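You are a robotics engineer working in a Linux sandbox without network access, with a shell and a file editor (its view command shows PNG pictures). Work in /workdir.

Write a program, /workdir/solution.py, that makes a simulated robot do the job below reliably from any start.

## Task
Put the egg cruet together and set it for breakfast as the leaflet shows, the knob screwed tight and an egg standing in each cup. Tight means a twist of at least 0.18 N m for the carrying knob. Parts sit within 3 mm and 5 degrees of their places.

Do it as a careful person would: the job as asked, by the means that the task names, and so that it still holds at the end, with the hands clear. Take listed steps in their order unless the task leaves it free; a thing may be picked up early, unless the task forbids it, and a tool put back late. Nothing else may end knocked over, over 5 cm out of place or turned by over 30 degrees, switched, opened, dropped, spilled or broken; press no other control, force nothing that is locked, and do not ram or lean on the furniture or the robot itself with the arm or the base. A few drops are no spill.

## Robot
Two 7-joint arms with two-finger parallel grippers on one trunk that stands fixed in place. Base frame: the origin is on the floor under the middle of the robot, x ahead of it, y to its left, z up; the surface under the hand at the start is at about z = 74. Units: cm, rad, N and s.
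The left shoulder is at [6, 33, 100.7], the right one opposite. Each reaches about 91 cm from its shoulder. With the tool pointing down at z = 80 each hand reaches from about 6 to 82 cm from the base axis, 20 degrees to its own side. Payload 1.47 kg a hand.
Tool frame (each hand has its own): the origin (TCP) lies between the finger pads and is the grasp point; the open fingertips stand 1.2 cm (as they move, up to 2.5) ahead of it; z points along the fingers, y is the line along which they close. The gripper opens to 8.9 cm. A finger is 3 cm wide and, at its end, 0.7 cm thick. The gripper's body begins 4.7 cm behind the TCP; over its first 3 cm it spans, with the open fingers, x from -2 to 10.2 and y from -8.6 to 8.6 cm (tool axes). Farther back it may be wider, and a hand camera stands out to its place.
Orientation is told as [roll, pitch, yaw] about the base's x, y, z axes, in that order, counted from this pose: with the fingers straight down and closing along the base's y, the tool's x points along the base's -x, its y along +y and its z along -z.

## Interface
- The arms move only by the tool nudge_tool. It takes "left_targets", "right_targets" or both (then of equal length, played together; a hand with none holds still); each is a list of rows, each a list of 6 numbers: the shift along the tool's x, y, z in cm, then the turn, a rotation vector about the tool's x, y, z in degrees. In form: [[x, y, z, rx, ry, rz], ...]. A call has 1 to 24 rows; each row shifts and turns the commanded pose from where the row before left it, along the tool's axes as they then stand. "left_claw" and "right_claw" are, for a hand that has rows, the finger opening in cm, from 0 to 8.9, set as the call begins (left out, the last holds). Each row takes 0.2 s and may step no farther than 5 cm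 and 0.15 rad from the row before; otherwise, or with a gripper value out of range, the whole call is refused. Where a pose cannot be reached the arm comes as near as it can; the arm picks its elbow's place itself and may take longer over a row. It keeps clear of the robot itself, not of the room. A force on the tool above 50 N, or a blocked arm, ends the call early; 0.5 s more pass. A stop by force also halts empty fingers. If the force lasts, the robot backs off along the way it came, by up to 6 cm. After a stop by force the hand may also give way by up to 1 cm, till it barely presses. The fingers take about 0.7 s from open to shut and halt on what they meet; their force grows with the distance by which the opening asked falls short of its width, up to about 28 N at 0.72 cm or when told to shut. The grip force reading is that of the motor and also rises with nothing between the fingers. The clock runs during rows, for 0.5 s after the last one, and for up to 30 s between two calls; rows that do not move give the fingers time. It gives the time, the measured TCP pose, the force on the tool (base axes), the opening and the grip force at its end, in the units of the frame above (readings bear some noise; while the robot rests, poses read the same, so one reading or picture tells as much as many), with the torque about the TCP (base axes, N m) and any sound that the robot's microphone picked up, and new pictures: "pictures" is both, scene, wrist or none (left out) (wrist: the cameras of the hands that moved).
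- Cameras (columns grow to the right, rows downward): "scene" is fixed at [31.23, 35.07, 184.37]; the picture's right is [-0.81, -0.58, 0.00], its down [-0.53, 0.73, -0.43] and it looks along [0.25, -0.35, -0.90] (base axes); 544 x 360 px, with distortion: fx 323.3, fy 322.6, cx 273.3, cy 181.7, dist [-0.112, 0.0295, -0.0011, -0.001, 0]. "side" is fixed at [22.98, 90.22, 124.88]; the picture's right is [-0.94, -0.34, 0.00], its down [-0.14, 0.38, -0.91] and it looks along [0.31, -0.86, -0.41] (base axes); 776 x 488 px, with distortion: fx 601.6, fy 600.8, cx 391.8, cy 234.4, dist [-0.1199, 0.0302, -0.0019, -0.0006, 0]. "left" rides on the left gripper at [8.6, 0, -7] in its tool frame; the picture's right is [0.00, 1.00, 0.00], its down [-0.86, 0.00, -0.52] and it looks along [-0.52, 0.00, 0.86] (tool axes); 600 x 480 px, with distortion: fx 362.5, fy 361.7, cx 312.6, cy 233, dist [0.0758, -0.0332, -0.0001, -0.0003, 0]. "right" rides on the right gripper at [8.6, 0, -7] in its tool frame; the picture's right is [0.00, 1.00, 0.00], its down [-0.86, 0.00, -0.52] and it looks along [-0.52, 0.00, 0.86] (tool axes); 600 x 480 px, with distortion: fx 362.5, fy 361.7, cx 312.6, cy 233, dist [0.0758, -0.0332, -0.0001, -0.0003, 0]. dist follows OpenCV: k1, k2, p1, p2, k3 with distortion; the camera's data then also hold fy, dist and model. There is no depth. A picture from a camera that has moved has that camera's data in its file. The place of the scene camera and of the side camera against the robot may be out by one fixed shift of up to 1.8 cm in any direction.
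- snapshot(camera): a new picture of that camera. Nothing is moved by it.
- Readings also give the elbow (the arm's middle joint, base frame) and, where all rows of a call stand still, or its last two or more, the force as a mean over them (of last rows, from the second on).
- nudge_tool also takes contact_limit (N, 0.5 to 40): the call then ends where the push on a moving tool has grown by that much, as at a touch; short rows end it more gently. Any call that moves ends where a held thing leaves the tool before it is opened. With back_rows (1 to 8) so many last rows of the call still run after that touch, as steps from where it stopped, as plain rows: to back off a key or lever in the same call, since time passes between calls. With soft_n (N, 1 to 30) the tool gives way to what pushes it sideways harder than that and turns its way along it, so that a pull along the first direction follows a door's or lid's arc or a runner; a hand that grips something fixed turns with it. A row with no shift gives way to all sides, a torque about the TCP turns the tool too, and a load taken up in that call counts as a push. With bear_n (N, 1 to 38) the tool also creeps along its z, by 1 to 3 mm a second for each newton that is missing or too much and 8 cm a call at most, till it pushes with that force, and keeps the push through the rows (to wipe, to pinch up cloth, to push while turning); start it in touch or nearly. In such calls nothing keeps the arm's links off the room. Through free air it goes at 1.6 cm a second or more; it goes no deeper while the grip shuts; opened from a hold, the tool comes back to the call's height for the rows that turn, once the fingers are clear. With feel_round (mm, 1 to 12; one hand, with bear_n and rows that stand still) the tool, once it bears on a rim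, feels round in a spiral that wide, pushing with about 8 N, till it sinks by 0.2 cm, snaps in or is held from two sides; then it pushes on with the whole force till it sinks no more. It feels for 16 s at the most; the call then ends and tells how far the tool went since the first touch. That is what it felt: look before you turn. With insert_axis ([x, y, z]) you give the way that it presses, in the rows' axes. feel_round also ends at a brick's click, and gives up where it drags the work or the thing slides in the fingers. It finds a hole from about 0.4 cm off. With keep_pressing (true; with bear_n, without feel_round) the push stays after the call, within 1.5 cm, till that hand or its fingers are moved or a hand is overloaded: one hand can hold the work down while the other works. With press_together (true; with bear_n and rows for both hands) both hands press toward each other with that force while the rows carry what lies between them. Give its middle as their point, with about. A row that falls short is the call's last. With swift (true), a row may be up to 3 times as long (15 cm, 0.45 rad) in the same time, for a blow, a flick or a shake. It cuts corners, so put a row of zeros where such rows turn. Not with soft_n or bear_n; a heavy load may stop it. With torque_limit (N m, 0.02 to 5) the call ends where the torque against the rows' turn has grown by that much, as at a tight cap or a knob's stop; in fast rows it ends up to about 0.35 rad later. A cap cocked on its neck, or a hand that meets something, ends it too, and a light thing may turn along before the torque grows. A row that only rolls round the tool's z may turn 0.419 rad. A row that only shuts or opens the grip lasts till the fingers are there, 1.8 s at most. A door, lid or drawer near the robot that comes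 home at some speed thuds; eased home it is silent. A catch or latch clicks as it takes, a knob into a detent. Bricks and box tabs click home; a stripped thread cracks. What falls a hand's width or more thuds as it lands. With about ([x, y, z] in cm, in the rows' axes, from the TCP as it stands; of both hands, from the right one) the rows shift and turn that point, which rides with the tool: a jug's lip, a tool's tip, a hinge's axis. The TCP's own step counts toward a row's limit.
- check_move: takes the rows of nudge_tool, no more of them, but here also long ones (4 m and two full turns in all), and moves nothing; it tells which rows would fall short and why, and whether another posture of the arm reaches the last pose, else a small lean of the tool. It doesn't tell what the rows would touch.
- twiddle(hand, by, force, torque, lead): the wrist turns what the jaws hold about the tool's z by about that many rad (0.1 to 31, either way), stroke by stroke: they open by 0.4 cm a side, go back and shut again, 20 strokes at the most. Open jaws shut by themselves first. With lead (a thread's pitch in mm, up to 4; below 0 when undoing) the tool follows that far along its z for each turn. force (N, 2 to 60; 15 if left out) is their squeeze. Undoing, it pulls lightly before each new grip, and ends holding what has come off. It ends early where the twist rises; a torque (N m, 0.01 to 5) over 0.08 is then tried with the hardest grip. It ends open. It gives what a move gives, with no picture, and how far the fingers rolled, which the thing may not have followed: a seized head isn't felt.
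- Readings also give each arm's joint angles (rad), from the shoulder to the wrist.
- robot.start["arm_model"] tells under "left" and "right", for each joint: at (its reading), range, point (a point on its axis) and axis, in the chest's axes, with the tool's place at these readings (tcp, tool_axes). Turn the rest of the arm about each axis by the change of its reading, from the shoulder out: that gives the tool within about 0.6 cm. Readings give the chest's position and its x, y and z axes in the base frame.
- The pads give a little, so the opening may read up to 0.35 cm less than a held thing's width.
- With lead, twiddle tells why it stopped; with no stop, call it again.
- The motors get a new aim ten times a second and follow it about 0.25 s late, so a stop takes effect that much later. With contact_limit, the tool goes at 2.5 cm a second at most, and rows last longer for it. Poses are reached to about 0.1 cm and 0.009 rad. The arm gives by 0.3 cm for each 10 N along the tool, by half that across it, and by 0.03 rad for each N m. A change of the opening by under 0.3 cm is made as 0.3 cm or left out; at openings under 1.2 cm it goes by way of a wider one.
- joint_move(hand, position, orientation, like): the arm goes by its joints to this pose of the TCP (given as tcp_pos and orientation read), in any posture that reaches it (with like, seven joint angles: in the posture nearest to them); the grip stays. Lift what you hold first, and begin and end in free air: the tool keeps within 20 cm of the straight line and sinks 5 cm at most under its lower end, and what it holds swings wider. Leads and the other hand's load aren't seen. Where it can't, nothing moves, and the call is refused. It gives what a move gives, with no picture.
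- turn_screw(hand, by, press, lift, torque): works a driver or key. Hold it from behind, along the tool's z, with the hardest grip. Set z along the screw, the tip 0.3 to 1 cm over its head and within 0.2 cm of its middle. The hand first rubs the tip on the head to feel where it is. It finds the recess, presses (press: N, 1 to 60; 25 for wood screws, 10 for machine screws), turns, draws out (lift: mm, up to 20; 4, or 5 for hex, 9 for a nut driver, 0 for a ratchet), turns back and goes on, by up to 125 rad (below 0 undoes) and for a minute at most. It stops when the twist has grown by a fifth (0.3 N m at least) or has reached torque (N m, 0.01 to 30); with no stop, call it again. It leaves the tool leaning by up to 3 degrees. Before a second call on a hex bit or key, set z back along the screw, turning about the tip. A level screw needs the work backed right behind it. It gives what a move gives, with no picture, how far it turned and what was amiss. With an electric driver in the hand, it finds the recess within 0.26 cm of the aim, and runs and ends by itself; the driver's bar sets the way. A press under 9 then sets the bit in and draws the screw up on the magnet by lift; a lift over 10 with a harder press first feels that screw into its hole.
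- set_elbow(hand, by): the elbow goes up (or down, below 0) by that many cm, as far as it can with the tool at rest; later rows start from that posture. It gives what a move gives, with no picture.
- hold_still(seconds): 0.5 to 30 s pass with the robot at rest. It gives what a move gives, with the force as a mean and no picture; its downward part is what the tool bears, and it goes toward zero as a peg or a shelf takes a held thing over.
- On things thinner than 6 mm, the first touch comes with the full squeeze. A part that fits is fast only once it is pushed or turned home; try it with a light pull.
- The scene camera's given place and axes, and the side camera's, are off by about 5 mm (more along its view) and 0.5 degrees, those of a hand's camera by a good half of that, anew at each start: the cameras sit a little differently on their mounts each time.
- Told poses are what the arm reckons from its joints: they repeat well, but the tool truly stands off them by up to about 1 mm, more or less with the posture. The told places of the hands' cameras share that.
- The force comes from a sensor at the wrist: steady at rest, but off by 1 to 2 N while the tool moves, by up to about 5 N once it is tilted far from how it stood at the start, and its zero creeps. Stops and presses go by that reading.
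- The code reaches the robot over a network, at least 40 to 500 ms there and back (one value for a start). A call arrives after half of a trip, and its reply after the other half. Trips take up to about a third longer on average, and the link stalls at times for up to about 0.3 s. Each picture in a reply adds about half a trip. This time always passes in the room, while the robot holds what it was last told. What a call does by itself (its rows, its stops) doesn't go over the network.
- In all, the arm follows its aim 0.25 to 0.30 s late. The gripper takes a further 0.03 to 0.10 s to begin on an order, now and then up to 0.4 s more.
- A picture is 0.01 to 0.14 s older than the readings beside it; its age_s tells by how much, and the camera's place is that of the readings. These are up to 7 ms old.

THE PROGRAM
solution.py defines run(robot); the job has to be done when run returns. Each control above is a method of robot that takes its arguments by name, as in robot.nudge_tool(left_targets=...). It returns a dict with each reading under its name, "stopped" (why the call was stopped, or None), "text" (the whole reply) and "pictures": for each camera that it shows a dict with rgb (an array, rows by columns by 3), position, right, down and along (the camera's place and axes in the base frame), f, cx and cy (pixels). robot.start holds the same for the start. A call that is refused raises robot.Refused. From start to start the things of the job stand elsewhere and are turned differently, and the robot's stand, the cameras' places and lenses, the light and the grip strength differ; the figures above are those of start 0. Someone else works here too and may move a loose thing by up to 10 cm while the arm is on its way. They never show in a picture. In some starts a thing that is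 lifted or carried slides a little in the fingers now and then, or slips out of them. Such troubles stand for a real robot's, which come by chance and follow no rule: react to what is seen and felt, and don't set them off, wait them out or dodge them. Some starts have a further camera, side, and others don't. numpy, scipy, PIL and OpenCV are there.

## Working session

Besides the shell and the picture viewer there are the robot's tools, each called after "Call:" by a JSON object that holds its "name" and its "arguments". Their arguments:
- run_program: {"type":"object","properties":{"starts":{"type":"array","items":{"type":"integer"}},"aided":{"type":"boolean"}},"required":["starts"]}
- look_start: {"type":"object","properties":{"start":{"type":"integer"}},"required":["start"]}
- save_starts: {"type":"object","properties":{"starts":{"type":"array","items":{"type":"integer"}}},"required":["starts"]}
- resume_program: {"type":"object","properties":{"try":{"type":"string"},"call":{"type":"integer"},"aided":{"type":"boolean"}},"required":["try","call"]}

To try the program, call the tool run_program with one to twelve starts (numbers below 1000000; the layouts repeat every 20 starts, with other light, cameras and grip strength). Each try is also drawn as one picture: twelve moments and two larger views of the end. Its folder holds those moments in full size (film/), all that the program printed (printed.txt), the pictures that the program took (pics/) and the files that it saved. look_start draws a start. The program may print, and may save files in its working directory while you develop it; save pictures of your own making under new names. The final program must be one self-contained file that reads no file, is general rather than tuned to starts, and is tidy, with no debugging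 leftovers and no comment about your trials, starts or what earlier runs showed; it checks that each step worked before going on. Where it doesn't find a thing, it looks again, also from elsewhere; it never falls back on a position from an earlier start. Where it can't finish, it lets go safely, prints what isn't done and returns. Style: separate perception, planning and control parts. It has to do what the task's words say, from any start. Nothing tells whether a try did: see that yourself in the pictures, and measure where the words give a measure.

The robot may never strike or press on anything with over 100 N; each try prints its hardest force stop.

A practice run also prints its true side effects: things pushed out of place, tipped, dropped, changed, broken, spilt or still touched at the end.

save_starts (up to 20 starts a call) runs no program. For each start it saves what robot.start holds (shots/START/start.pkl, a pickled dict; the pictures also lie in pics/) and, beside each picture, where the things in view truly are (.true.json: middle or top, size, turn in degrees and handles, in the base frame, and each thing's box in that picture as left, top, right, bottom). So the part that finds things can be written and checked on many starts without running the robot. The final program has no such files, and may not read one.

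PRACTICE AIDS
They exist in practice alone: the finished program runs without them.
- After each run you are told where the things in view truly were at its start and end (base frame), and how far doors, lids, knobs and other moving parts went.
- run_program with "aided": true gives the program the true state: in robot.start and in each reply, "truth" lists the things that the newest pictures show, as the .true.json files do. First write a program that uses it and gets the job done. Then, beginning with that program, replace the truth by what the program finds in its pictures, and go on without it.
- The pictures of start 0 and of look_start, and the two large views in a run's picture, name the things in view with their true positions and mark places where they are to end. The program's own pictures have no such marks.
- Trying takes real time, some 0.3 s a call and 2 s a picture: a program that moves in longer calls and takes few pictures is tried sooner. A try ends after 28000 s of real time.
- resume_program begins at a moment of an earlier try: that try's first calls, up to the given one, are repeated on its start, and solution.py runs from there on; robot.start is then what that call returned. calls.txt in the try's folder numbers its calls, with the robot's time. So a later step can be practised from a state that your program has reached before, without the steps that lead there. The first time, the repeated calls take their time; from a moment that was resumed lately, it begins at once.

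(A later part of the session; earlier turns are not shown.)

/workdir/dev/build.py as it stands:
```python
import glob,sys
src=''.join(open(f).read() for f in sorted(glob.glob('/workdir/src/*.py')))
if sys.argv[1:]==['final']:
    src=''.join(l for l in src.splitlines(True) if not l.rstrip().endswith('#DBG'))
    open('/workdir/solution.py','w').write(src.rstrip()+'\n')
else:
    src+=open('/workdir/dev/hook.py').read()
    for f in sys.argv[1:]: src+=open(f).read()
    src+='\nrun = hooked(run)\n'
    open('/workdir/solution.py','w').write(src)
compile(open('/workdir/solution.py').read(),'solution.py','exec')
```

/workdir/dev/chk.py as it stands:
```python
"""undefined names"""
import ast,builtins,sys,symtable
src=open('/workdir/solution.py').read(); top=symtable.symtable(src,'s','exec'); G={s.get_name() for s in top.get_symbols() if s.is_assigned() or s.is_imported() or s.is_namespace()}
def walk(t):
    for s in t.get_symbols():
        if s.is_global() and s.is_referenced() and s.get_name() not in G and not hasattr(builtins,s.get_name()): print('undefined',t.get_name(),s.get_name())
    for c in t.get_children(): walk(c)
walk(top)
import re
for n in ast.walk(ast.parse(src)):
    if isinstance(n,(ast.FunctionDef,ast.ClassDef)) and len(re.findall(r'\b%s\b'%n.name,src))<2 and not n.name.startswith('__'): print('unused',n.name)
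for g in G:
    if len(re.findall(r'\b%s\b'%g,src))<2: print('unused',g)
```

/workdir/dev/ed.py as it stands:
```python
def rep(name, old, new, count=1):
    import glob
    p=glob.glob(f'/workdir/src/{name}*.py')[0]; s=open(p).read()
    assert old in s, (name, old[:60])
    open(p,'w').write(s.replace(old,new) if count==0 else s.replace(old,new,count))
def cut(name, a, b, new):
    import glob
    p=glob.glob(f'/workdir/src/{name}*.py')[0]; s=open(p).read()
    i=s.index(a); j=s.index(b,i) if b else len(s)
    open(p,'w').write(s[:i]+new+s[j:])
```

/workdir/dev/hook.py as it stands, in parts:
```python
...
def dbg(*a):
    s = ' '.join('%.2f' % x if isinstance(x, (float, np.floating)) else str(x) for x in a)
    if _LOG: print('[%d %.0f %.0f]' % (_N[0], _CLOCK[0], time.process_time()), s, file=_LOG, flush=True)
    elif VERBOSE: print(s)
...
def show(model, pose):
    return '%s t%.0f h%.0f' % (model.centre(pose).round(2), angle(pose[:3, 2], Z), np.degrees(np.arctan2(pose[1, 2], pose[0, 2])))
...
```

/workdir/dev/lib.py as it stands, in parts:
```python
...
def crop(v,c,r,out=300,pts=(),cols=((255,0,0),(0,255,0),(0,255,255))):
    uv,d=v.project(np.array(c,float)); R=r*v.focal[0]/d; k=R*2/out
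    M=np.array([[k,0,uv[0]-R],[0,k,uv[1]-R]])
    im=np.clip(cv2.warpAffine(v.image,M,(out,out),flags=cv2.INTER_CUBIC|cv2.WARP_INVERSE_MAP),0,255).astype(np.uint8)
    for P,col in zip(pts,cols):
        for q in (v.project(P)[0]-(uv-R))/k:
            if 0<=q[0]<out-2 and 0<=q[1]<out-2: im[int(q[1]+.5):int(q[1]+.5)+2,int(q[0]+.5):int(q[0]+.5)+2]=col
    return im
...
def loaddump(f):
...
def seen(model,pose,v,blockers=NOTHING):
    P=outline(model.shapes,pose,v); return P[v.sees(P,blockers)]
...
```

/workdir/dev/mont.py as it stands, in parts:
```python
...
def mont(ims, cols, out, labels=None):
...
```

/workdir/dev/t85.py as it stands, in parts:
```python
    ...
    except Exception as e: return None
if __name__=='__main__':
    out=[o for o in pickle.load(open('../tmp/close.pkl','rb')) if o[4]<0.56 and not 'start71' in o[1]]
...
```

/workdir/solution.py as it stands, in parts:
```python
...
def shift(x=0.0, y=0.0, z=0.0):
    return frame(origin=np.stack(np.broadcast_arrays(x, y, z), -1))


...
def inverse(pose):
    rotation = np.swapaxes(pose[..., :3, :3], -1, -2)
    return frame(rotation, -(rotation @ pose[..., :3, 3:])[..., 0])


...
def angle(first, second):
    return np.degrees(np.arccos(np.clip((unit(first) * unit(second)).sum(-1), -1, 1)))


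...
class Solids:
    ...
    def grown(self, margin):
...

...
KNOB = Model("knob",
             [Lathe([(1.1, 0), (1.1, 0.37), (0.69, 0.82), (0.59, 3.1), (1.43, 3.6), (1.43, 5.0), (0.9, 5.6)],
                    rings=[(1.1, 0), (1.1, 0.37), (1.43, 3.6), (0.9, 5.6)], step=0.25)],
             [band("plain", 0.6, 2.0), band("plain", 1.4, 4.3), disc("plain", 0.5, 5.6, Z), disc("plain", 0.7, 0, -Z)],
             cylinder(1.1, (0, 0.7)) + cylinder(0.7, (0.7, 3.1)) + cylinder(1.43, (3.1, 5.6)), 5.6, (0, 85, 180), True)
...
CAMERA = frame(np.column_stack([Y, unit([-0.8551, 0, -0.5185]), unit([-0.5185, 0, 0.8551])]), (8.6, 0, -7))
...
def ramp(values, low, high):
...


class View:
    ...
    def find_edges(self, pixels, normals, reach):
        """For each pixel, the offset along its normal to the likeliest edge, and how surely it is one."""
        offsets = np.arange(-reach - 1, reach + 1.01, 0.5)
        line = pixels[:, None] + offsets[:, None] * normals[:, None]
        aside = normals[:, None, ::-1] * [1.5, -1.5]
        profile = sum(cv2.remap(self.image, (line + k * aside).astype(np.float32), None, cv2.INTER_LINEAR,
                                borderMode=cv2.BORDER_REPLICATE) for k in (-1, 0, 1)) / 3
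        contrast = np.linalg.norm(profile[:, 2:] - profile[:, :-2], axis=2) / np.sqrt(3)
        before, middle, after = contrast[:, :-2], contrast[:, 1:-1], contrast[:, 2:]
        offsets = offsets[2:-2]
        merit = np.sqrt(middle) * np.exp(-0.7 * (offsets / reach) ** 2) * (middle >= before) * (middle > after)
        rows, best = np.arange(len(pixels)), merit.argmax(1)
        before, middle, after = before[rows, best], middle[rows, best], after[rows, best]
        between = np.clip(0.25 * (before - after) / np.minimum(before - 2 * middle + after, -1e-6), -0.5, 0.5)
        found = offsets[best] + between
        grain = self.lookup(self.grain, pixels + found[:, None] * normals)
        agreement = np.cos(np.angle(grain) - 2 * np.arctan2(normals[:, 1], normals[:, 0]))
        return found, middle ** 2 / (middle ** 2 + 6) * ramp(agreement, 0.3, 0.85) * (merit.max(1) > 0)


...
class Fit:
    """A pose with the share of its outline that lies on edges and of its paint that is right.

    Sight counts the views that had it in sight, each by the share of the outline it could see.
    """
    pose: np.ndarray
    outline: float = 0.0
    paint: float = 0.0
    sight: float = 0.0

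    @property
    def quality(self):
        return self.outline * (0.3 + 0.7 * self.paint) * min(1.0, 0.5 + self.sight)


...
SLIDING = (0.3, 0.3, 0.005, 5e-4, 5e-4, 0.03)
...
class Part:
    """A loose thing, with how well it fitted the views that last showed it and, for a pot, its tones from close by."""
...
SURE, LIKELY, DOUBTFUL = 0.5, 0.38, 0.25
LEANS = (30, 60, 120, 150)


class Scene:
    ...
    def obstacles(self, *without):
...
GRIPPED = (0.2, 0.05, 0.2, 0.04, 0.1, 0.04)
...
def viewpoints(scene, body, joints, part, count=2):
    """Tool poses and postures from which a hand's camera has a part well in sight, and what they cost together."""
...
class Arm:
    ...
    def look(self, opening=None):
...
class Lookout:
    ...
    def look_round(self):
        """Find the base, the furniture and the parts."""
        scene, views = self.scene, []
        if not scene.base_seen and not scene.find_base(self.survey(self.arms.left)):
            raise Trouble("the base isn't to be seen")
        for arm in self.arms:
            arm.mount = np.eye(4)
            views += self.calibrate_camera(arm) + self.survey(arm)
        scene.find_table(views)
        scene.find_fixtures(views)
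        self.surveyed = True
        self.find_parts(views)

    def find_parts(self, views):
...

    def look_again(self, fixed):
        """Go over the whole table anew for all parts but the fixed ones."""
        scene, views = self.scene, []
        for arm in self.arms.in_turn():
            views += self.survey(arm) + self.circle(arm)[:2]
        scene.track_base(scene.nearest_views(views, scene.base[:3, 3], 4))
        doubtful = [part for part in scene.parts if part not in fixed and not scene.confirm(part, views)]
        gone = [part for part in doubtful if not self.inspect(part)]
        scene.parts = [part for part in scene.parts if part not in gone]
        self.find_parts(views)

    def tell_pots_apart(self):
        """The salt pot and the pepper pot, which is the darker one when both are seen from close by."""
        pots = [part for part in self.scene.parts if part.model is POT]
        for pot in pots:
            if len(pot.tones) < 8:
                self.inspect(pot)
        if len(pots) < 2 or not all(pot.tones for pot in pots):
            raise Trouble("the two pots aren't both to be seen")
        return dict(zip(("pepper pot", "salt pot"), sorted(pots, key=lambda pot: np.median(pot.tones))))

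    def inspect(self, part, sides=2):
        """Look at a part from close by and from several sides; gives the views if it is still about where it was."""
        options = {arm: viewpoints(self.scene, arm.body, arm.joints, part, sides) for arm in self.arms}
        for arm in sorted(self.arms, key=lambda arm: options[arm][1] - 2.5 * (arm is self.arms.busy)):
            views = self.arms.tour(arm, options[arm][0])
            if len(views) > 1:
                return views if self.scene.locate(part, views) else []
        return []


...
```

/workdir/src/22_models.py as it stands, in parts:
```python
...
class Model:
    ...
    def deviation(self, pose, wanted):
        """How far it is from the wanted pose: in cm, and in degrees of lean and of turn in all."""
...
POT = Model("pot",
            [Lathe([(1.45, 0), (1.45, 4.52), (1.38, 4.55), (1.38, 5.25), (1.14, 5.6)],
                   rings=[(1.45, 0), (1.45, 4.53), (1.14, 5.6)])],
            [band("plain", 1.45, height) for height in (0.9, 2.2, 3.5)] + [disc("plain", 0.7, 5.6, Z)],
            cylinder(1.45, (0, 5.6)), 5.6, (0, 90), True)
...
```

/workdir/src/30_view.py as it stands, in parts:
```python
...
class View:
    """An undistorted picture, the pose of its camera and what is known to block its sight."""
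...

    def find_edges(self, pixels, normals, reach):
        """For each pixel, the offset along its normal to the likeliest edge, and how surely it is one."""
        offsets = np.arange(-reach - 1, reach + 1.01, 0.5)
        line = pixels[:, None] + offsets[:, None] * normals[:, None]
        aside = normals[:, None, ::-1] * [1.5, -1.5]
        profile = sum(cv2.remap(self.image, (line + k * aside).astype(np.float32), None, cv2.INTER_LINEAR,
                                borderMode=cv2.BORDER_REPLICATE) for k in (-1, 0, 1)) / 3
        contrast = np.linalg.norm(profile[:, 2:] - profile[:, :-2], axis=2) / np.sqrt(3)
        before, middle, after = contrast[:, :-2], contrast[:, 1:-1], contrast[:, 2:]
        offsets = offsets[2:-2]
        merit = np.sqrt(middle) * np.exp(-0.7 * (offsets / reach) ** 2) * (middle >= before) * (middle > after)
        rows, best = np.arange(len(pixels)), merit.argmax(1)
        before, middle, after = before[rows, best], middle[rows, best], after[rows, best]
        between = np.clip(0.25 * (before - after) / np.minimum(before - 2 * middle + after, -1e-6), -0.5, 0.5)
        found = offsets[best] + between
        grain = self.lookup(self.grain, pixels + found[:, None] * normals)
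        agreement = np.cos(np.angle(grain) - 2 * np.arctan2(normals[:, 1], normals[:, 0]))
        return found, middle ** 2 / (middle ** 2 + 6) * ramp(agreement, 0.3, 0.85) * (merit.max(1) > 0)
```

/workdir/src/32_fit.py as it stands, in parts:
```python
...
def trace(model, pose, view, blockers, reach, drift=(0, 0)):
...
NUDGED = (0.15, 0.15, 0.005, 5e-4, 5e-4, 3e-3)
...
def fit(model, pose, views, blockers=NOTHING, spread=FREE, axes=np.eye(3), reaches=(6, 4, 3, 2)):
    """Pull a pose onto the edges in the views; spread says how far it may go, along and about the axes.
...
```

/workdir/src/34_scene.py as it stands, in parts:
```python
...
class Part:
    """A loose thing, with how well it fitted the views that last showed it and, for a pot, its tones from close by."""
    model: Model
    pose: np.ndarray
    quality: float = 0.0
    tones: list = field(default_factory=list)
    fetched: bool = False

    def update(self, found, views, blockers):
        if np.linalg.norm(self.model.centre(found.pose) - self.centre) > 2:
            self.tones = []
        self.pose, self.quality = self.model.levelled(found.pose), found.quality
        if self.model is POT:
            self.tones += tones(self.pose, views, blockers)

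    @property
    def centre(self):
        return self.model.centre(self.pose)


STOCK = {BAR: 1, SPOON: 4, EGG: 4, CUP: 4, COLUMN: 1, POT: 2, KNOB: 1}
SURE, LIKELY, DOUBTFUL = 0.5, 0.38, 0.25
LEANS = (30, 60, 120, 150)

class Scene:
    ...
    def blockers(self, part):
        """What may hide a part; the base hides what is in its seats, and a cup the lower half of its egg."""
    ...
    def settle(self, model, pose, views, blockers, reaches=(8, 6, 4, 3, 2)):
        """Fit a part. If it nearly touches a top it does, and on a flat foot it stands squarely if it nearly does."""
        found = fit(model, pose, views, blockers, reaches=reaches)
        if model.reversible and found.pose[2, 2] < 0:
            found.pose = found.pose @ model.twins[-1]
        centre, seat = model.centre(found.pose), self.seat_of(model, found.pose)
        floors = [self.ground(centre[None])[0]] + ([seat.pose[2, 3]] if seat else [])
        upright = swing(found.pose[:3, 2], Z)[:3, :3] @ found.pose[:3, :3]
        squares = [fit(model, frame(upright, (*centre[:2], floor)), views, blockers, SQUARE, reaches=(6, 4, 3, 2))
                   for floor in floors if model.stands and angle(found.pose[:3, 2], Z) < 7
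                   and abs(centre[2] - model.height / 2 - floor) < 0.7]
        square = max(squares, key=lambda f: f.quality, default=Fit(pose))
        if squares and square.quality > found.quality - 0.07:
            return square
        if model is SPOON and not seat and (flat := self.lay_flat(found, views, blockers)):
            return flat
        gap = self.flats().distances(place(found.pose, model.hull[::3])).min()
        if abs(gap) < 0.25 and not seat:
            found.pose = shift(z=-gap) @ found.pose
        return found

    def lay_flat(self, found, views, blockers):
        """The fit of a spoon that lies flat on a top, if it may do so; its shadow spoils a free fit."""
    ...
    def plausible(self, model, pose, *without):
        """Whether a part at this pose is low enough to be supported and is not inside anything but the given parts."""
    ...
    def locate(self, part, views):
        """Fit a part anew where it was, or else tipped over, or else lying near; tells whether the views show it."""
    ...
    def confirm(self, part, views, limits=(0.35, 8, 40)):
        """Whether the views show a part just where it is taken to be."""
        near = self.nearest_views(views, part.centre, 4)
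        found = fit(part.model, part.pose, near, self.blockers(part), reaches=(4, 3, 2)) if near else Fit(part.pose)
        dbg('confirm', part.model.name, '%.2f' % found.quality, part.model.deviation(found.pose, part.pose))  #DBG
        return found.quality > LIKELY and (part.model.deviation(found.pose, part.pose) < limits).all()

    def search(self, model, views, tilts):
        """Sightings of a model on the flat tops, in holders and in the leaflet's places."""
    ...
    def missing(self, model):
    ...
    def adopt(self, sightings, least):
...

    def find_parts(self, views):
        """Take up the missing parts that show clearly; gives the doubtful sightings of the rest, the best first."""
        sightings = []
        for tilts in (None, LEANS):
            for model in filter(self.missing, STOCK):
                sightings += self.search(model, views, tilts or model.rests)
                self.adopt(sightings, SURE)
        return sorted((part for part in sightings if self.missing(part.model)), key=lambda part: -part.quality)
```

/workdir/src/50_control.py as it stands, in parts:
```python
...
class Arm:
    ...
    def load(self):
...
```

```bash
cd /workdir/dev; cat > t86.py <<'E'
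import pickle,numpy as np
res=pickle.load(open('../tmp/close2.pkl','rb'))
for name in ('knob','pot'):
    r=[x for x in res if x[0]==name]; print(name,len(r),'rejected',sum(not x[2] for x in r))
    true=lambda x:(x[8]<1.2 if name=='pot' else (x[4][1]>12 and x[4][2]<76.7 and 60<x[5]<110 and x[4][0]<83) or (x[4][2]>83) or x[5]<3 and x[4][2]<78.5 and x[4][0]<55)
    t=sorted([x for x in r if x[2] and true(x)],key=lambda x:x[3]); print(' true',len(t),np.round([x[3] for x in t[:14]],2))
    for x in t[:6]+[None]+sorted([x for x in r if x[2] and not true(x)],key=lambda x:-x[3])+[None]+[x for x in r if not x[2] and true(x)]:
        print('   ',x[1],'%.2f'%x[3],x[4].round(1),'t%.0f s%.1f'%(x[5],x[6]),np.round(x[7],2),'e%.1f moved %.1f'%(x[8],x[9])) if x else print('   --')
E
python t86.py
```

```text
knob 173 rejected 73
 true 93 [0.46 0.47 0.48 0.48 0.49 0.49 0.5  0.5  0.5  0.5  0.5  0.51 0.51 0.51]
    024_start94/d139 0.46 [54.8 41.3 76.2] t85 s1.9 [0.36 0.36] e-1.0 moved 1.0
    028_start503/d376 0.47 [57.5 33.7 76.1] t85 s2.0 [0.25 0.32] e-1.0 moved 0.4
    025_start99/d080 0.48 [77.2 21.3 76.1] t85 s2.0 [0.3  0.26] e-1.0 moved 0.1
    020_start5/d103 0.48 [75.8 16.8 75.4] t85 s2.0 [0.45 0.47] e-1.0 moved 2.0
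    026_start110/d157 0.49 [72.8 28.3 76. ] t71 s2.0 [0.43 0.55] e-1.0 moved 0.0
    028_start501/d156 0.49 [80.6 20.9 75.5] t85 s2.0 [0.41 0.57] e-1.0 moved 0.0
   --
    021_start55/d273 0.64 [43.1 11.2 75.4] t85 s2.0 [0.66 0.62] e-1.0 moved 0.6
    021_start55/d277 0.64 [43.1 11.2 75.4] t85 s2.0 [0.61 0.67] e-1.0 moved 0.1
    018_start1/d191 0.60 [48.1  0.9 75.4] t85 s2.0 [0.52 0.63] e-1.0 moved 0.3
    020_start5/d189 0.59 [42.5 10.4 75.4] t85 s2.0 [0.54 0.6 ] e-1.0 moved 0.9
    019_start16/d156 0.55 [77.1 20.7 77.5] t0 s2.0 [0.27 0.5 ] e-1.0 moved 0.1
    022_start75/d308 0.55 [73.6 -0.2 75.4] t85 s2.0 [0.54 0.55] e-1.0 moved 0.0
    021_start55/d194 0.53 [43.4 10.9 75.4] t85 s2.0 [0.57 0.45] e-1.0 moved 0.2
   --
    021_start55/d400 0.00 [43.4 11.  84.8] t3 s2.0 [0.14 0.13] e-1.0 moved 0.0
    021_start55/d404 0.00 [43.5 11.2 85.2] t4 s2.0 [0.31 0.42] e-1.0 moved 0.0
    021_start55/d483 0.00 [43.6 11.2 85.2] t4 s2.0 [0.27 0.26] e-1.0 moved 0.0
    021_start55/d563 0.00 [43.5 11.2 85.2] t4 s2.0 [0.46 0.33] e-1.0 moved 0.0
    021_start55/d869 0.00 [43.3 11.2 85.2] t5 s2.0 [0.29 0.24] e-1.0 moved 0.0
    022_start75/d229 0.00 [58.4 -2.6 84.4] t0 s2.0 [0.11 0.04] e-1.0 moved 0.0
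    022_start75/d296 0.00 [58.4 -2.6 84.4] t0 s2.0 [0.06 0.06] e-1.0 moved 0.0
    027_start103/d223 0.00 [57.9 34.  76.2] t85 s2.0 [0.02 0.02] e-1.0 moved 0.0
pot 63 rejected 20
 true 31 [0.42 0.42 0.46 0.47 0.47 0.48 0.48 0.48 0.48 0.49 0.49 0.5  0.5  0.5 ]
    018_start3/d722 0.42 [ 69.1 -23.8  77.7] t0 s2.0 [0.16 0.49] e0.2 moved 0.2
    018_start7/d087 0.42 [ 72.9 -10.   77.6] t0 s2.0 [0.24 0.35] e0.1 moved 0.0
    028_start503/d740 0.46 [ 69.  -24.   77.6] t0 s2.0 [0.19 0.57] e0.3 moved 0.0
    028_start503/d085 0.47 [ 69.  -24.   77.6] t0 s2.0 [0.18 0.59] e0.4 moved 0.1
    023_start63/d1084 0.47 [ 69.1 -23.5  77.6] t0 s2.0 [0.24 0.44] e0.2 moved 0.2
    020_start9/d599 0.48 [ 70.1 -41.5  77.7] t0 s2.0 [0.2  0.52] e0.2 moved 0.1
   --
    023_start66/d578 0.55 [63.4 -1.7 77.7] t0 s1.6 [0.49 0.52] e27.5 moved 0.1
    024_start94/d572 0.54 [58.5 -6.6 77.7] t0 s1.6 [0.48 0.54] e32.5 moved 0.1
    023_start63/d1113 0.54 [63.3 -6.1 77.7] t0 s1.6 [0.62 0.47] e18.5 moved 0.1
    024_start85/d484 0.53 [ 58.5 -11.5  77.7] t0 s1.6 [0.5  0.51] e7.3 moved 0.1
    026_start118/d456 0.53 [ 41.6 -16.   76.9] t0 s2.0 [0.44 0.58] e24.3 moved 2.0
    028_start501/d1931 0.52 [62.5  9.4 78.1] t177 s1.5 [0.53 0.47] e44.6 moved 0.5
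    027_start111/d529 0.49 [58.2 -1.6 77.7] t0 s1.6 [0.46 0.44] e19.0 moved 0.1
    028_start501/d1757 0.47 [62.5  9.4 78.6] t0 s1.8 [0.44 0.46] e44.7 moved 2.3
    018_start7/d094 0.45 [79.6 11.  77.1] t31 s1.6 [0.47 0.33] e22.0 moved 0.1
    018_start7/d128 0.39 [ 53.8 -22.5  78.1] t146 s1.8 [0.04 0.72] e3.4 moved 2.5
    028_start501/d1805 0.38 [ 57.9 -16.5  77.5] t144 s1.9 [0.18 0.58] e19.8 moved 0.5
    028_start503/d096 0.38 [84.5  7.8 77.5] t36 s1.6 [0.24 0.52] e35.1 moved 0.1
   --
    023_start63/d1019 0.00 [ 69.  -23.7  77.6] t0 s2.0 [0.16 0.46] e0.1 moved 0.0
```

```bash
cd /workdir/dev; cat > t87.py <<'E'
from lib import *
import lib
lib.VERBOSE=False
ims=[];labs=[]
for n in ('018_start3/d722','018_start7/d087','023_start63/d1019','028_start503/d740','020_start9/d599','024_start94/d572','023_start63/d1113','028_start503/d096'):
    views,sc,part,d=loaddump(f'../runs/{n}_inspect.pkl'); sc.parts.append(part); sc.locate(part,views)
    for v in views[:2]:
        f=fit(POT,part.pose,[v],sc.blockers(part),NUDGED,reaches=(3,2))
        t=trace(POT,f.pose,v,sc.blockers(part),2); on=t.sureness*np.exp(-0.5*(t.offsets/1.1)**2)>0.4
        ims.append(crop(v,part.centre,3.8,310,[t.points[~on],t.points[on]])); labs.append('%s %.2f %.2f'%(n[9:],part.quality,f.outline))
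mont([np.clip(255*(i/255)**0.7,0,255).astype(np.uint8) for i in ims],4,'../tmp/a.png',labs)
E
python t87.py; sed -n 1,91p ../src/22_models.py
```

```text
PAINTS = ("tan", "brown", "yellow", "blue", "white", "dark", "plain")


def band(paint, radius, height, slope=0.0):
    """Spots of paint round a turned shape, as rows of point, normal and paint number."""
    radial = turn(Z, np.arange(0, 360, 30))[:, :3, 0]
    return np.column_stack([radius * radial + height * Z, unit(radial + slope * Z), np.full(12, PAINTS.index(paint))])


def patch(paint, points, normal):
    return np.column_stack([points, np.tile(normal, (len(points), 1)), np.full(len(points), PAINTS.index(paint))])


def disc(paint, radius, height, normal):
    return patch(paint, band(paint, radius, height)[::2, :3], normal)


@dataclass(eq=False)
class Model:
    """A kind of thing. Its z runs from foot to top; rests are the tilts at which it is likely to lie.

    A turned thing looks the same all round its z, a reversible one is the same upside down,
    and one that stands can be left on its foot on a flat top.
    """
    name: str
    shapes: list
    spots: list
    solids: Solids
    height: float = 0.0
    rests: tuple = (0,)
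    turned: bool = False
    reversible: bool = False
    stands: bool = True

    def edges(self, eyes):
        return [np.concatenate(parts, 1) for parts in zip(*(shape.edges(eyes) for shape in self.shapes))]

    def paint(self, eyes):
        """The spots of paint, their paint numbers and, for each eye, which of them face it."""
        spots = np.concatenate(self.spots)
        facing = (unit(eyes[:, None] - spots[:, :3]) * spots[:, 3:6]).sum(-1) > 0.35
        return spots[:, :3], spots[:, 6].astype(int), facing

    @cached_property
    def hull(self):
        """Points all over the surface."""
        return self.edges(100 * unit(lattice((-1, 0.1, 1), (-1, 0.1, 1), (-0.8, 0.1, 0.8))))[0].reshape(-1, 3)

    def centre(self, pose):
        return place(pose, self.height / 2 * Z)

    def lowest(self, pose):
        return place(pose, self.hull)[..., 2].min(-1)

    @cached_property
    def twins(self):
        """The changes of pose that leave it as it is."""
        spins = turn(Z, np.arange(0, 360, 15 if self.turned else 180))
        return products([np.eye(4), shift(z=self.height) @ turn(Y, 180)][:1 + self.reversible], spins)

    @cached_property
    def tumbles(self):
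        """Changes of pose that tip it over every way about its middle."""
        tips = products(turn(Z, np.arange(0, 360, 60 if self.turned else 180)),
                        turn(Y, (35, 70, 105, 145)[:3 if self.reversible else 4]))
        return shift(z=self.height / 2) @ tips @ shift(z=-self.height / 2)

    def aligned(self, pose, like):
        """The pose that means the same as the given one and is most like the other."""
        pose = max(pose @ self.twins, key=lambda twin: (twin[:3, :3] * like[:3, :3]).sum())
        return frame((swing(like[:3, 2], pose[:3, 2]) @ like)[:3, :3], pose[:3, 3]) if self.turned else pose

    def levelled(self, pose):
        """The same pose, for a turned thing with its y level."""
        heading = np.degrees(np.arctan2(pose[1, 2], pose[0, 2]))
        return shift(*pose[:3, 3]) @ turn(Z, heading) @ turn(Y, angle(pose[:3, 2], Z)) if self.turned else pose

    def deviation(self, pose, wanted):
        """How far it is from the wanted pose: in cm, and in degrees of lean and of turn in all."""
        pose = self.aligned(pose, wanted)
        return np.array([np.linalg.norm(self.centre(pose) - self.centre(wanted)), angle(pose[:3, 2], wanted[:3, 2]),
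                         np.degrees(np.linalg.norm(rotation_between(pose, wanted)))])

    def resting(self, tilts, step=15):
        """Poses on the plane z = 0 with the middle over the origin, at every heading that makes a difference."""
        poses = np.concatenate([
            turn(Z, np.arange(0, 1 if self.turned and tilt % 180 == 0 else 360, step))
            @ turn(Y, tilt) @ shift(z=-self.height / 2) for tilt in tilts])
        return shift(z=-self.lowest(poses)) @ poses
```

View /workdir/tmp/a.png

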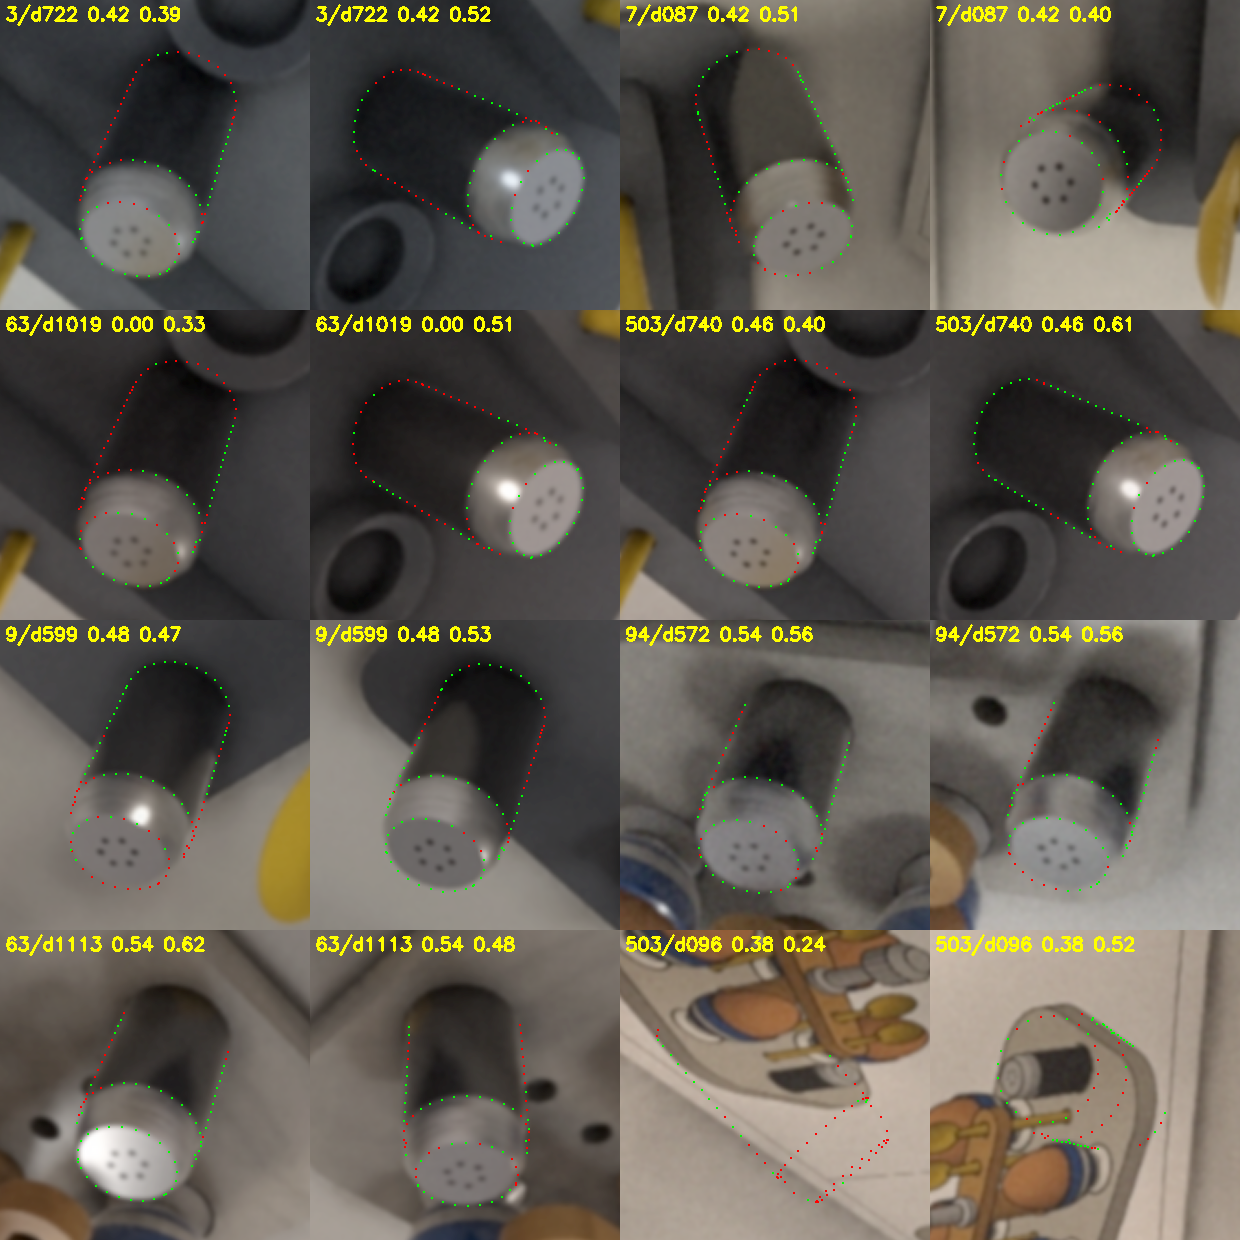

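```bash
cd /workdir/dev; cat > t88.py <<'E'
from lib import *
import lib,os,sys,inspect
from multiprocessing import Pool
lib.VERBOSE=False
src=open('../src/30_view.py').read(); a=src.index('    def find_edges'); import textwrap
code=textwrap.dedent(src[a:]).replace('middle ** 2 / (middle ** 2 + 6)','middle ** 2 / (middle ** 2 + FAINT(profile.mean(2)[rows, best + 2]))')
exec(code,lib.__dict__); View.find_edges=lib.find_edges
VAR={'0':lambda l:6,'a':lambda l:6*np.clip(l/100,0.3,1),'b':lambda l:6*np.clip(l/100,0.4,1)**2,'c':lambda l:6*np.clip(l/80,0.3,1)**2}
def one(job):
    o,var=job; lib.FAINT=VAR[var]; seen=[]
    lib.dbg=lambda *a: seen.append(a) if a[0]=='locate' else 0
    views,sc,part,d=loaddump('../runs/'+o[1]+'_inspect.pkl'); sc.parts.append(part)
    sc.locate(part,views); a=seen[-1]; ol,p,s=map(float,a[3].split()[1:])
    return o[0],o[1],var,ol*(0.3+0.7*p)*min(1,0.5+s),a[2]
if __name__=='__main__':
    res=pickle.load(open('../tmp/close2.pkl','rb'))
    pt=sorted([x for x in res if x[0]=='pot' and x[8]<1.2],key=lambda x:x[3])[:10]
    pf=[x for x in res if x[0]=='pot' and x[8]>=1.2 and x[3]<0.46]
    kt=sorted([x for x in res if x[0]=='knob' and x[2]],key=lambda x:x[3])[:8]
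    kf=[x for x in res if x[0]=='knob' and not x[2] and x[4][2]<83 and x[4][1]<14][::2]
    with Pool(2) as p:
        for label,group in (('pot true',pt),('pot false',pf),('knob true',kt),('knob false',kf)):
            for var in sys.argv[1]:
                r=sorted(p.map(one,[(o,var) for o in group]),key=lambda x:x[3]*(1 if 'true' in label else -1))
                print(label,var,np.round([x[3] for x in r[:10]],2),r[0][1],r[0][4],flush=True)
E
OMP_NUM_THREADS=1 OPENBLAS_NUM_THREADS=1 timeout 1500 python t88.py 0ab
```

```text
pot true 0 [0.37 0.42 0.42 0.46 0.47 0.47 0.48 0.48 0.48 0.48] 023_start63/d1019 [ 68.96 -23.68  77.6 ] t0 h-36
pot true a [0.46 0.47 0.48 0.53 0.54 0.54 0.54 0.54 0.55 0.56] 023_start63/d1019 [ 68.95 -23.68  77.6 ] t0 h-17
pot true b [0.49 0.49 0.51 0.55 0.56 0.56 0.56 0.57 0.57 0.59] 023_start63/d1019 [ 68.94 -23.68  77.6 ] t0 h-10
pot false 0 [0.44 0.39 0.38 0.38 0.37 0.37 0.36 0.35 0.35 0.35] 018_start7/d094 [79.61 11.   77.14] t31 h-95
pot false a [0.46 0.46 0.45 0.44 0.43 0.43 0.41 0.4  0.37 0.37] 028_start503/d112 [ 65.85 -16.34  77.85] t151 h-141
pot false b [0.49 0.46 0.46 0.45 0.45 0.43 0.43 0.4  0.38 0.38] 028_start501/d1765 [62.52 -9.14 77.22] t90 h150
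knob true 0 [0.46 0.47 0.48 0.48 0.49 0.49 0.5  0.5 ] 024_start94/d139 [54.77 41.35 76.18] t85 h-12
knob true a [0.49 0.49 0.49 0.51 0.51 0.52 0.53 0.53] 024_start94/d139 [54.77 41.34 76.18] t85 h-12
knob true b [0.49 0.5  0.5  0.52 0.52 0.53 0.55 0.55] 025_start99/d080 [77.22 21.26 76.15] t85 h60
knob false 0 [0.37 0.37 0.36 0.36 0.34 0.33 0.33 0.32 0.31 0.3 ] 018_start7/d108 [ 72.87 -10.06  77.61] t178 h-67
knob false a [0.4  0.4  0.39 0.38 0.36 0.36 0.36 0.33 0.32 0.32] 018_start7/d108 [ 72.89 -10.08  77.62] t178 h-63
knob false b [0.41 0.41 0.41 0.4  0.38 0.37 0.36 0.35 0.34 0.34] 018_start19/d086 [ 58.76 -23.01  77.5 ] t139 h-145
```

```bash
cd /workdir/dev; cat > e57.py <<'E'
from ed import *
rep('30', '''        return found, middle ** 2 / (middle ** 2 + 6) * ramp(agreement, 0.3, 0.85) * (merit.max(1) > 0)
''', '''        faint = 6 * np.clip(profile[rows, best + 2].mean(1) / 100, 0.3, 1)
        return found, middle ** 2 / (middle ** 2 + faint) * ramp(agreement, 0.3, 0.85) * (merit.max(1) > 0)
''')
rep('30', '''the likeliest edge, and how surely it is one."""''', '''the likeliest edge, and how surely it is one.

        In the dark, less contrast will do.
        """''')
rep('32', '''    """A pose with the share of its outline that lies on edges and of its paint that is right.
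''', '''    """A pose with the share of its outline that lies on edges and of its paint that is right, and how likely it is.
''')
rep('32', '''    sight: float = 0.0

''', '''    sight: float = 0.0
    odds: float = 1.0

''')
rep('32', '''min(1.0, 0.5 + self.sight)
''', '''min(1.0, 0.5 + self.sight) * self.odds
''')
rep('34', '''            found.pose = shift(z=-gap) @ found.pose
        return found
''', '''            found.pose = shift(z=-gap) @ found.pose
        leaning = not seat and np.abs(angle(found.pose[:3, 2], Z) - model.rests).min() > 20
        return replace(found, odds=0.8) if leaning else found
''')
rep('34', '''with how well it fitted the views that last showed it and,''', '''with how well it fitted the views that last looked for it and,''')
rep('34', '''        return self.model.centre(self.pose)

''', '''        return self.model.centre(self.pose)

    def same_as(self, other):
        return other.model is self.model and np.linalg.norm(other.centre - self.centre) < 2

''')
rep('34', 'SURE, LIKELY, DOUBTFUL = 0.5, 0.38, 0.25', 'CLEAR, SURE, LIKELY, DOUBTFUL = 0.6, 0.5, 0.38, 0.25')
rep('34', '''just where it is taken to be."""''', '''just where it is taken to be; they can't overrule a look that missed it."""''')
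rep('34', '''        return found.quality > LIKELY and (part.model.deviation(found.pose, part.pose) < limits).all()
''', '''        deviation = part.model.deviation(found.pose, part.pose)
        return min(found.quality, part.quality) > LIKELY and (deviation < limits).all()
''')
cut('34', '    def find_parts(self, views):', None, '''    def find_parts(self, views, refuted):
        """Take up the missing parts that show well and aren't among the refuted; gives all sightings, best first."""
        sightings = []
        for tilts in (None, LEANS):
            for model in filter(self.missing, STOCK):
                sightings += self.search(model, views, tilts or model.rests)
                self.adopt([part for part in sightings if not any(map(part.same_as, refuted))], SURE)
        return sorted(sightings, key=lambda part: -part.quality)


''')
cut('54', '        self.find_parts(views)\n', '    def look_again', '''        self.find_parts(views, [])

    def find_parts(self, views, refuted):
        """Find the missing parts in the views; what isn't clear in them has to stand a close look."""
        scene, known = self.scene, list(self.scene.parts)
        sightings = scene.find_parts(views, refuted)
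        weak = self.weed_out([part for part in scene.parts if part not in known and part.quality < CLEAR], SURE)
        if weak:
            self.find_parts(views, refuted + weak)
        else:
            for model in filter(scene.missing, STOCK):
                self.examine([part for part in sightings if part.model is model], scene.missing(model) + 4)

    def weed_out(self, parts, least):
        """Forget those of the parts that don't show well enough from close by, and give them."""
        for part in parts:
            self.inspect(part)
        gone = [part for part in parts if part.quality <= least]
        dbg('gone', [(part.model.name, show(part.model, part.pose)) for part in gone])  #DBG
        self.scene.parts = [part for part in self.scene.parts if part not in gone]
        return gone

    def examine(self, sightings, most):
        """Go close to at most so many doubtful sightings of one kind, and take up the best."""
        scene, examined = self.scene, []
        for part in sightings:
            if scene.missing(part.model) and scene.plausible(part.model, part.pose) and len(examined) < most \\
                    and not any(map(part.same_as, examined)):
                examined.append(part)
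                self.inspect(part)
                scene.adopt(examined, SURE)
        scene.adopt(examined, LIKELY)

''')
cut('54', '        gone = [part for part in doubtful if', '    def tell_pots_apart', '''        self.find_parts(views, self.weed_out(doubtful, LIKELY))

''')
rep('54', '''        options = {arm: viewpoints(''', '''        part.quality = 0.0
        options = {arm: viewpoints(''')
E
python e57.py; python build.py final; awk 'length>120' ../solution.py; python chk.py; diff ../bak/solution_032.py ../solution.py | grep -c .; tail -c 300 ../bak/src_c11a/34_scene.py | cat -A | tail -4; grep -n "rests\|Model(" ../src/22_models.py | head -30; python - <<'E'
from lib import *
for m in STOCK: print(m.name,m.rests,m.reversible)
E
cat ../src/36_held.py
```

```text
    """A loose thing, with how well it fitted the views that last looked for it and, for a pot, its tones from close by."""
115
                self.adopt(sightings, SURE)$
        return sorted((part for part in sightings if self.missing(part.model)), key=lambda part: -part.quality)$
$
$
20:    """A kind of thing. Its z runs from foot to top; rests are the tilts at which it is likely to lie.
30:    rests: tuple = (0,)
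92:POT = Model("pot",
97:COLUMN = Model("column",
103:KNOB = Model("knob",
108:CUP = Model("cup",
115:EGG = Model("egg", [Ovoid(2.145, 0, 5.7, taper=0.1, count=60)],
122:BAR = Model("spoon bar",
130:SPOON = Model("spoon",
143:BASE = Model("base",
149:TABLE = Model("table", [Slab(-0.1, 0, [(0, 0, 40, 60, 0)], step=2.0)],
154:TRAY = Model("tray", [Slab(0, TRAY_HEIGHT, [(0, 0, 12.6, 13.6, 1.5)], step=1.0)],
160:RACK = Model("rack",
166:LEAFLET = Model("leaflet", [Slab(-0.1, 0, [(14.85, 0, 14.85, 21, 0)], step=1.0)],
168:TEA_BOX = Model("tea box",
spoon bar (0, 35, 90) True
spoon (90,) False
egg (0, 88) False
cup (0, 79, 180) False
column (0, 90) True
pot (0, 90) False
knob (0, 85, 180) False
FIRM = (1e-3, 1e-3, 1e-3, 1e-4, 1e-4, 1e-4)
GRIPPED = (0.2, 0.05, 0.2, 0.04, 0.1, 0.04)
ASKEW = (0.3, 0.1, 0.3, 0.2, 0.2, 0.2)


def end_on(model, pose, view):
    """Whether it is a spoon that the view looks along, so that its outline tells nothing."""
    return model is SPOON and angle(view.eye - model.centre(pose), pose[:3, 2]) < 20


@dataclass
class Hold:
    """A part in a hand: its pose in the tool's frame, the opening, and how the hand's camera last made it out.

    The camera's fit has errors of its own, but they stay the same, so a change in it tells a slide.
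    Where the part was hidden at the first look, its pose as gripped has to stand in for that fit.
    """
    part: Part
    pose: np.ndarray
    width: float
    seen: Fit = None

    def size_up(self, view, tool, blockers):
        """Find where the closing fingers have pushed the part; a spoon is too thin to tell, and stays where it was."""
        model = self.part.model
        spread = FIRM if model is SPOON else SLIDING
        found = fit(model, tool @ self.pose, [view], blockers, spread, reaches=(14, 8, 5, 3, 2))
        dbg('held', self.width, (inverse(tool) @ found.pose - self.pose)[:3, 3], 'q %.2f %.2f %.1f' % (found.outline, found.paint, found.sight), err(model, found.pose))  #DBG
        self.pose = model.aligned(inverse(tool) @ found.pose, self.pose)
        self.follow(view, tool, blockers)

    def size_up_askew(self, view, tool, blockers):
        """Find how far a part that was taken askew has turned to lie flat on the pads."""
        model = self.part.model
        axis = self.pose[:3, 0 if model is BAR and self.width > 1.8 else 2]
        flat = swing(axis, np.sign(axis[1]) * Y if model is BAR else axis * [1, 0, 1])
        turns = np.outer((0, 0.33, 0.67, 1), rotation_between(np.eye(4), flat))
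        poses = self.swung(self.pose, frame(Rotation.from_rotvec(turns).as_matrix()))
        guesses = list(tool @ poses) + self.slides(shift(y=-model.centre(poses[-1])[1]) @ poses[-1], view, tool)
        found = max((fit(model, guess, [view], blockers, ASKEW, tool[:3, :3], reaches=(14, 8, 5, 3, 2))
                     for guess in guesses), key=lambda f: f.outline)
        dbg('askew', self.width, model.deviation(inverse(tool) @ found.pose, self.pose), 'q %.2f %.2f %.1f' % (found.outline, found.paint, found.sight), show(model, found.pose), err(model, found.pose))  #DBG
        self.pose = model.aligned(inverse(tool) @ found.pose, self.pose)
        self.follow(view, tool, blockers)

    def swung(self, pose, turns):
        """A pose in the tool's frame after each of the turns about the pads."""
        pads = shift(z=fingertip(self.width) - 0.8)
        return pads @ turns @ inverse(pads) @ pose

    def slides(self, pose, view, tool):
        """The likeliest poses in the room that the part may have slid to from a pose in the tool's frame."""
        shifts = lattice(span(1.5, 0.15), (0,), span(1.5, 0.15)) @ tool[:3, :3].T
        poses = tool @ self.swung(pose, turn(Y, span(40, 5)))
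        return [match for _, match in best_matches(self.part.model, poses, shifts, [view], 3, 0.3)]

    def follow(self, view, tool, blockers):
        """Take a new view into account; tells whether the part shows in it as well as it did."""
        model = self.part.model

        def sight(guess, spread=GRIPPED):
            found = fit(model, guess, [view], blockers, spread, tool[:3, :3], reaches=(8, 5, 3, 2))
            found.pose = model.aligned(inverse(tool) @ found.pose, self.pose)
            return found

        if self.seen is None:
            first = sight(tool @ self.pose)
            self.seen = first if first.outline > DOUBTFUL and first.sight > 0.2 else Fit(self.pose)
            return True
        if end_on(model, tool @ self.pose, view):
            return True
        guesses = [tool @ self.seen.pose] + self.slides(self.seen.pose, view, tool)
        fits, still = [sight(guess) for guess in guesses], sight(guesses[0], FIRM)
        found = max(fits, key=lambda f: f.outline - model.deviation(f.pose, self.seen.pose) @ (0.08, 0, 0.004))
        slide = found.pose @ inverse(self.seen.pose)
        ends = place(self.pose, [0 * Z, model.height * Z])  #DBG
        dbg('follow', model.name, (place(slide, ends) - ends).ravel(), np.degrees(rotation_between(self.seen.pose, found.pose)), 'q %.2f %.2f still %.2f was %.2f' % (found.outline, found.sight, still.outline, self.seen.outline), 'SLID' * int(still.outline < 0.75 * found.outline))  #DBG
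        if found.outline < 0.5 * self.seen.outline:
            return False
        if still.outline < 0.75 * found.outline and (self.seen.sight or found.outline > SURE and found.sight > 0.2):
            self.pose, self.seen = slide @ self.pose, found
        return True
```

```bash
cd /workdir/dev; cat > e58.py <<'E'
from ed import *
rep('34', '''        leaning = not seat and np.abs(angle(found.pose[:3, 2], Z) - model.rests).min() > 20
        return replace(found, odds=0.8) if leaning else found
''', '''        leaning = not seat and np.abs(angle(found.pose[:3, 2], Z) - model.rests).min() > 20
        return replace(found, odds=0.8) if leaning and model in GREY else found
''')
rep('34', '''LEANS = (30, 60, 120, 150)
''', '''LEANS = (30, 60, 120, 150)
GREY = (POT, KNOB)  # stray edges pass for these most easily, above all in leaning poses
''')
rep('34', '''"""A loose thing, with how well it fitted the views that last looked for it and, for a pot, its tones from close by."""''',
 '''"""A loose thing, with how well it showed when last looked for and, for a pot, its tones from close by."""''')
E
python e58.py; python build.py final; awk 'length>120' ../solution.py; python chk.py
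cat > t89.py <<'E'
from lib import *
import lib,os,sys,textwrap,collections
from multiprocessing import Pool
lib.VERBOSE=False
new=View.find_edges
src=open('../bak/src_c11a/30_view.py').read(); exec(textwrap.dedent(src[src.index('    def find_edges'):]),lib.__dict__); old=lib.find_edges
def one(f):
    views,sc,part,d=loaddump(f); m=part.model; out=[]
    for fe in (old,new):
        View.find_edges=fe
        if 'inspect' in f:
            p=Part(m,part.pose.copy()); sc.parts.append(p); sc.locate(p,views); sc.parts.pop(); out.append((p.pose,p.quality))
        elif 'ready' in f:
            r=fit(m,part.pose,views,sc.blockers(part),SLIDING,reaches=(10,6,4,2)); out.append((r.pose,r.quality))
        else:
            tool=views[0].told@inverse(CAMERA)
            r=fit(m,d['pose'],views,sc.obstacles(part).grown(0.2),GRIPPED,tool[:3,:3],reaches=(8,5,3,2)); out.append((r.pose,r.outline))
    return f.split('_')[-1][:-4],m.name,m.deviation(out[0][0],out[1][0])[:2],out[0][1],out[1][1],f
if __name__=='__main__':
    fs=[f for r in ('025_start84','025_start88','026_start101','027_start113','023_start63','024_start94') for f in sorted(glob.glob(f'../runs/{r}/d*_*.pkl')) if f.split('_')[-1][:-4] in('inspect','ready','aim')]
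    print(len(fs),flush=True)
    with Pool(2) as p: res=p.map(one,fs,8)
    G=collections.defaultdict(list)
    for r in res: G[r[:2]].append(r)
    for k,v in sorted(G.items()):
        D=np.array([r[2] for r in v]); dq=np.array([r[4]-r[3] for r in v]); w=max(v,key=lambda r:r[2][0])
        print(k,len(v),'shift',np.percentile(D[:,0],[50,95,100]).round(3),'lean',np.percentile(D[:,1],[50,95,100]).round(1),'dq',np.percentile(dq,[0,50,100]).round(2),w[5][8:] if w[2][0]>0.08 else '')
E
OMP_NUM_THREADS=1 OPENBLAS_NUM_THREADS=1 timeout 575 python t89.py
```

```text
523
('aim', 'column') 6 shift [0.003 0.008 0.008] lean [0.  0.1 0.1] dq [0.01 0.02 0.03] 
('aim', 'cup') 28 shift [0.001 0.005 0.011] lean [0.  0.1 0.3] dq [-0.    0.01  0.02] 
('aim', 'egg') 35 shift [0.001 0.004 0.005] lean [0.  0.1 0.1] dq [0.   0.02 0.04] 
('aim', 'knob') 14 shift [0.001 0.005 0.009] lean [0. 0. 0.] dq [-0.    0.    0.02] 
('aim', 'pot') 15 shift [0.002 0.004 0.004] lean [0.  0.1 0.1] dq [-0.    0.01  0.04] 
('aim', 'spoon') 26 shift [0.003 0.026 0.058] lean [0.  1.  1.3] dq [-0.03  0.    0.09] 
('aim', 'spoon bar') 7 shift [0.001 0.002 0.003] lean [0. 0. 0.] dq [0.   0.01 0.02] 
('inspect', 'column') 12 shift [0.001 0.002 0.002] lean [0. 0. 0.] dq [0.   0.01 0.02] 
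('inspect', 'cup') 55 shift [0.001 0.003 0.014] lean [0.  0.  0.4] dq [-0.    0.01  0.07] 
('inspect', 'egg') 57 shift [0.001 0.007 0.189] lean [0.1 0.3 6.7] dq [-0.01  0.02  0.07] 025_start88/d504_inspect.pkl
('inspect', 'knob') 30 shift [0.001 0.003 0.008] lean [0. 0. 0.] dq [0.   0.01 0.05] 
('inspect', 'pot') 34 shift [0.001 0.025 0.145] lean [0.  0.  3.1] dq [0.   0.01 0.46] 024_start94/d572_inspect.pkl
('inspect', 'spoon') 50 shift [0.003 0.016 0.099] lean [0.  0.3 1.3] dq [0.   0.01 0.03] 024_start94/d657_inspect.pkl
('inspect', 'spoon bar') 24 shift [0.001 0.075 2.38 ] lean [ 0.   0.2 24.8] dq [0.   0.01 0.55] 023_start63/d465_inspect.pkl
('ready', 'column') 6 shift [0.001 0.002 0.002] lean [0. 0. 0.] dq [0.   0.   0.02] 
('ready', 'cup') 26 shift [0.001 0.002 0.003] lean [0.  0.  0.1] dq [-0.    0.02  0.03] 
('ready', 'egg') 32 shift [0.001 0.005 0.008] lean [0.  0.  0.1] dq [0.   0.03 0.05] 
('ready', 'knob') 15 shift [0.001 0.001 0.002] lean [0. 0. 0.] dq [-0.    0.    0.03] 
('ready', 'pot') 14 shift [0.001 0.003 0.005] lean [0. 0. 0.] dq [-0.    0.01  0.08] 
('ready', 'spoon') 25 shift [0.001 0.007 0.009] lean [0. 0. 0.] dq [-0.    0.    0.02] 
('ready', 'spoon bar') 12 shift [0.    0.007 0.01 ] lean [0. 0. 0.] dq [0.   0.01 0.03] 
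```

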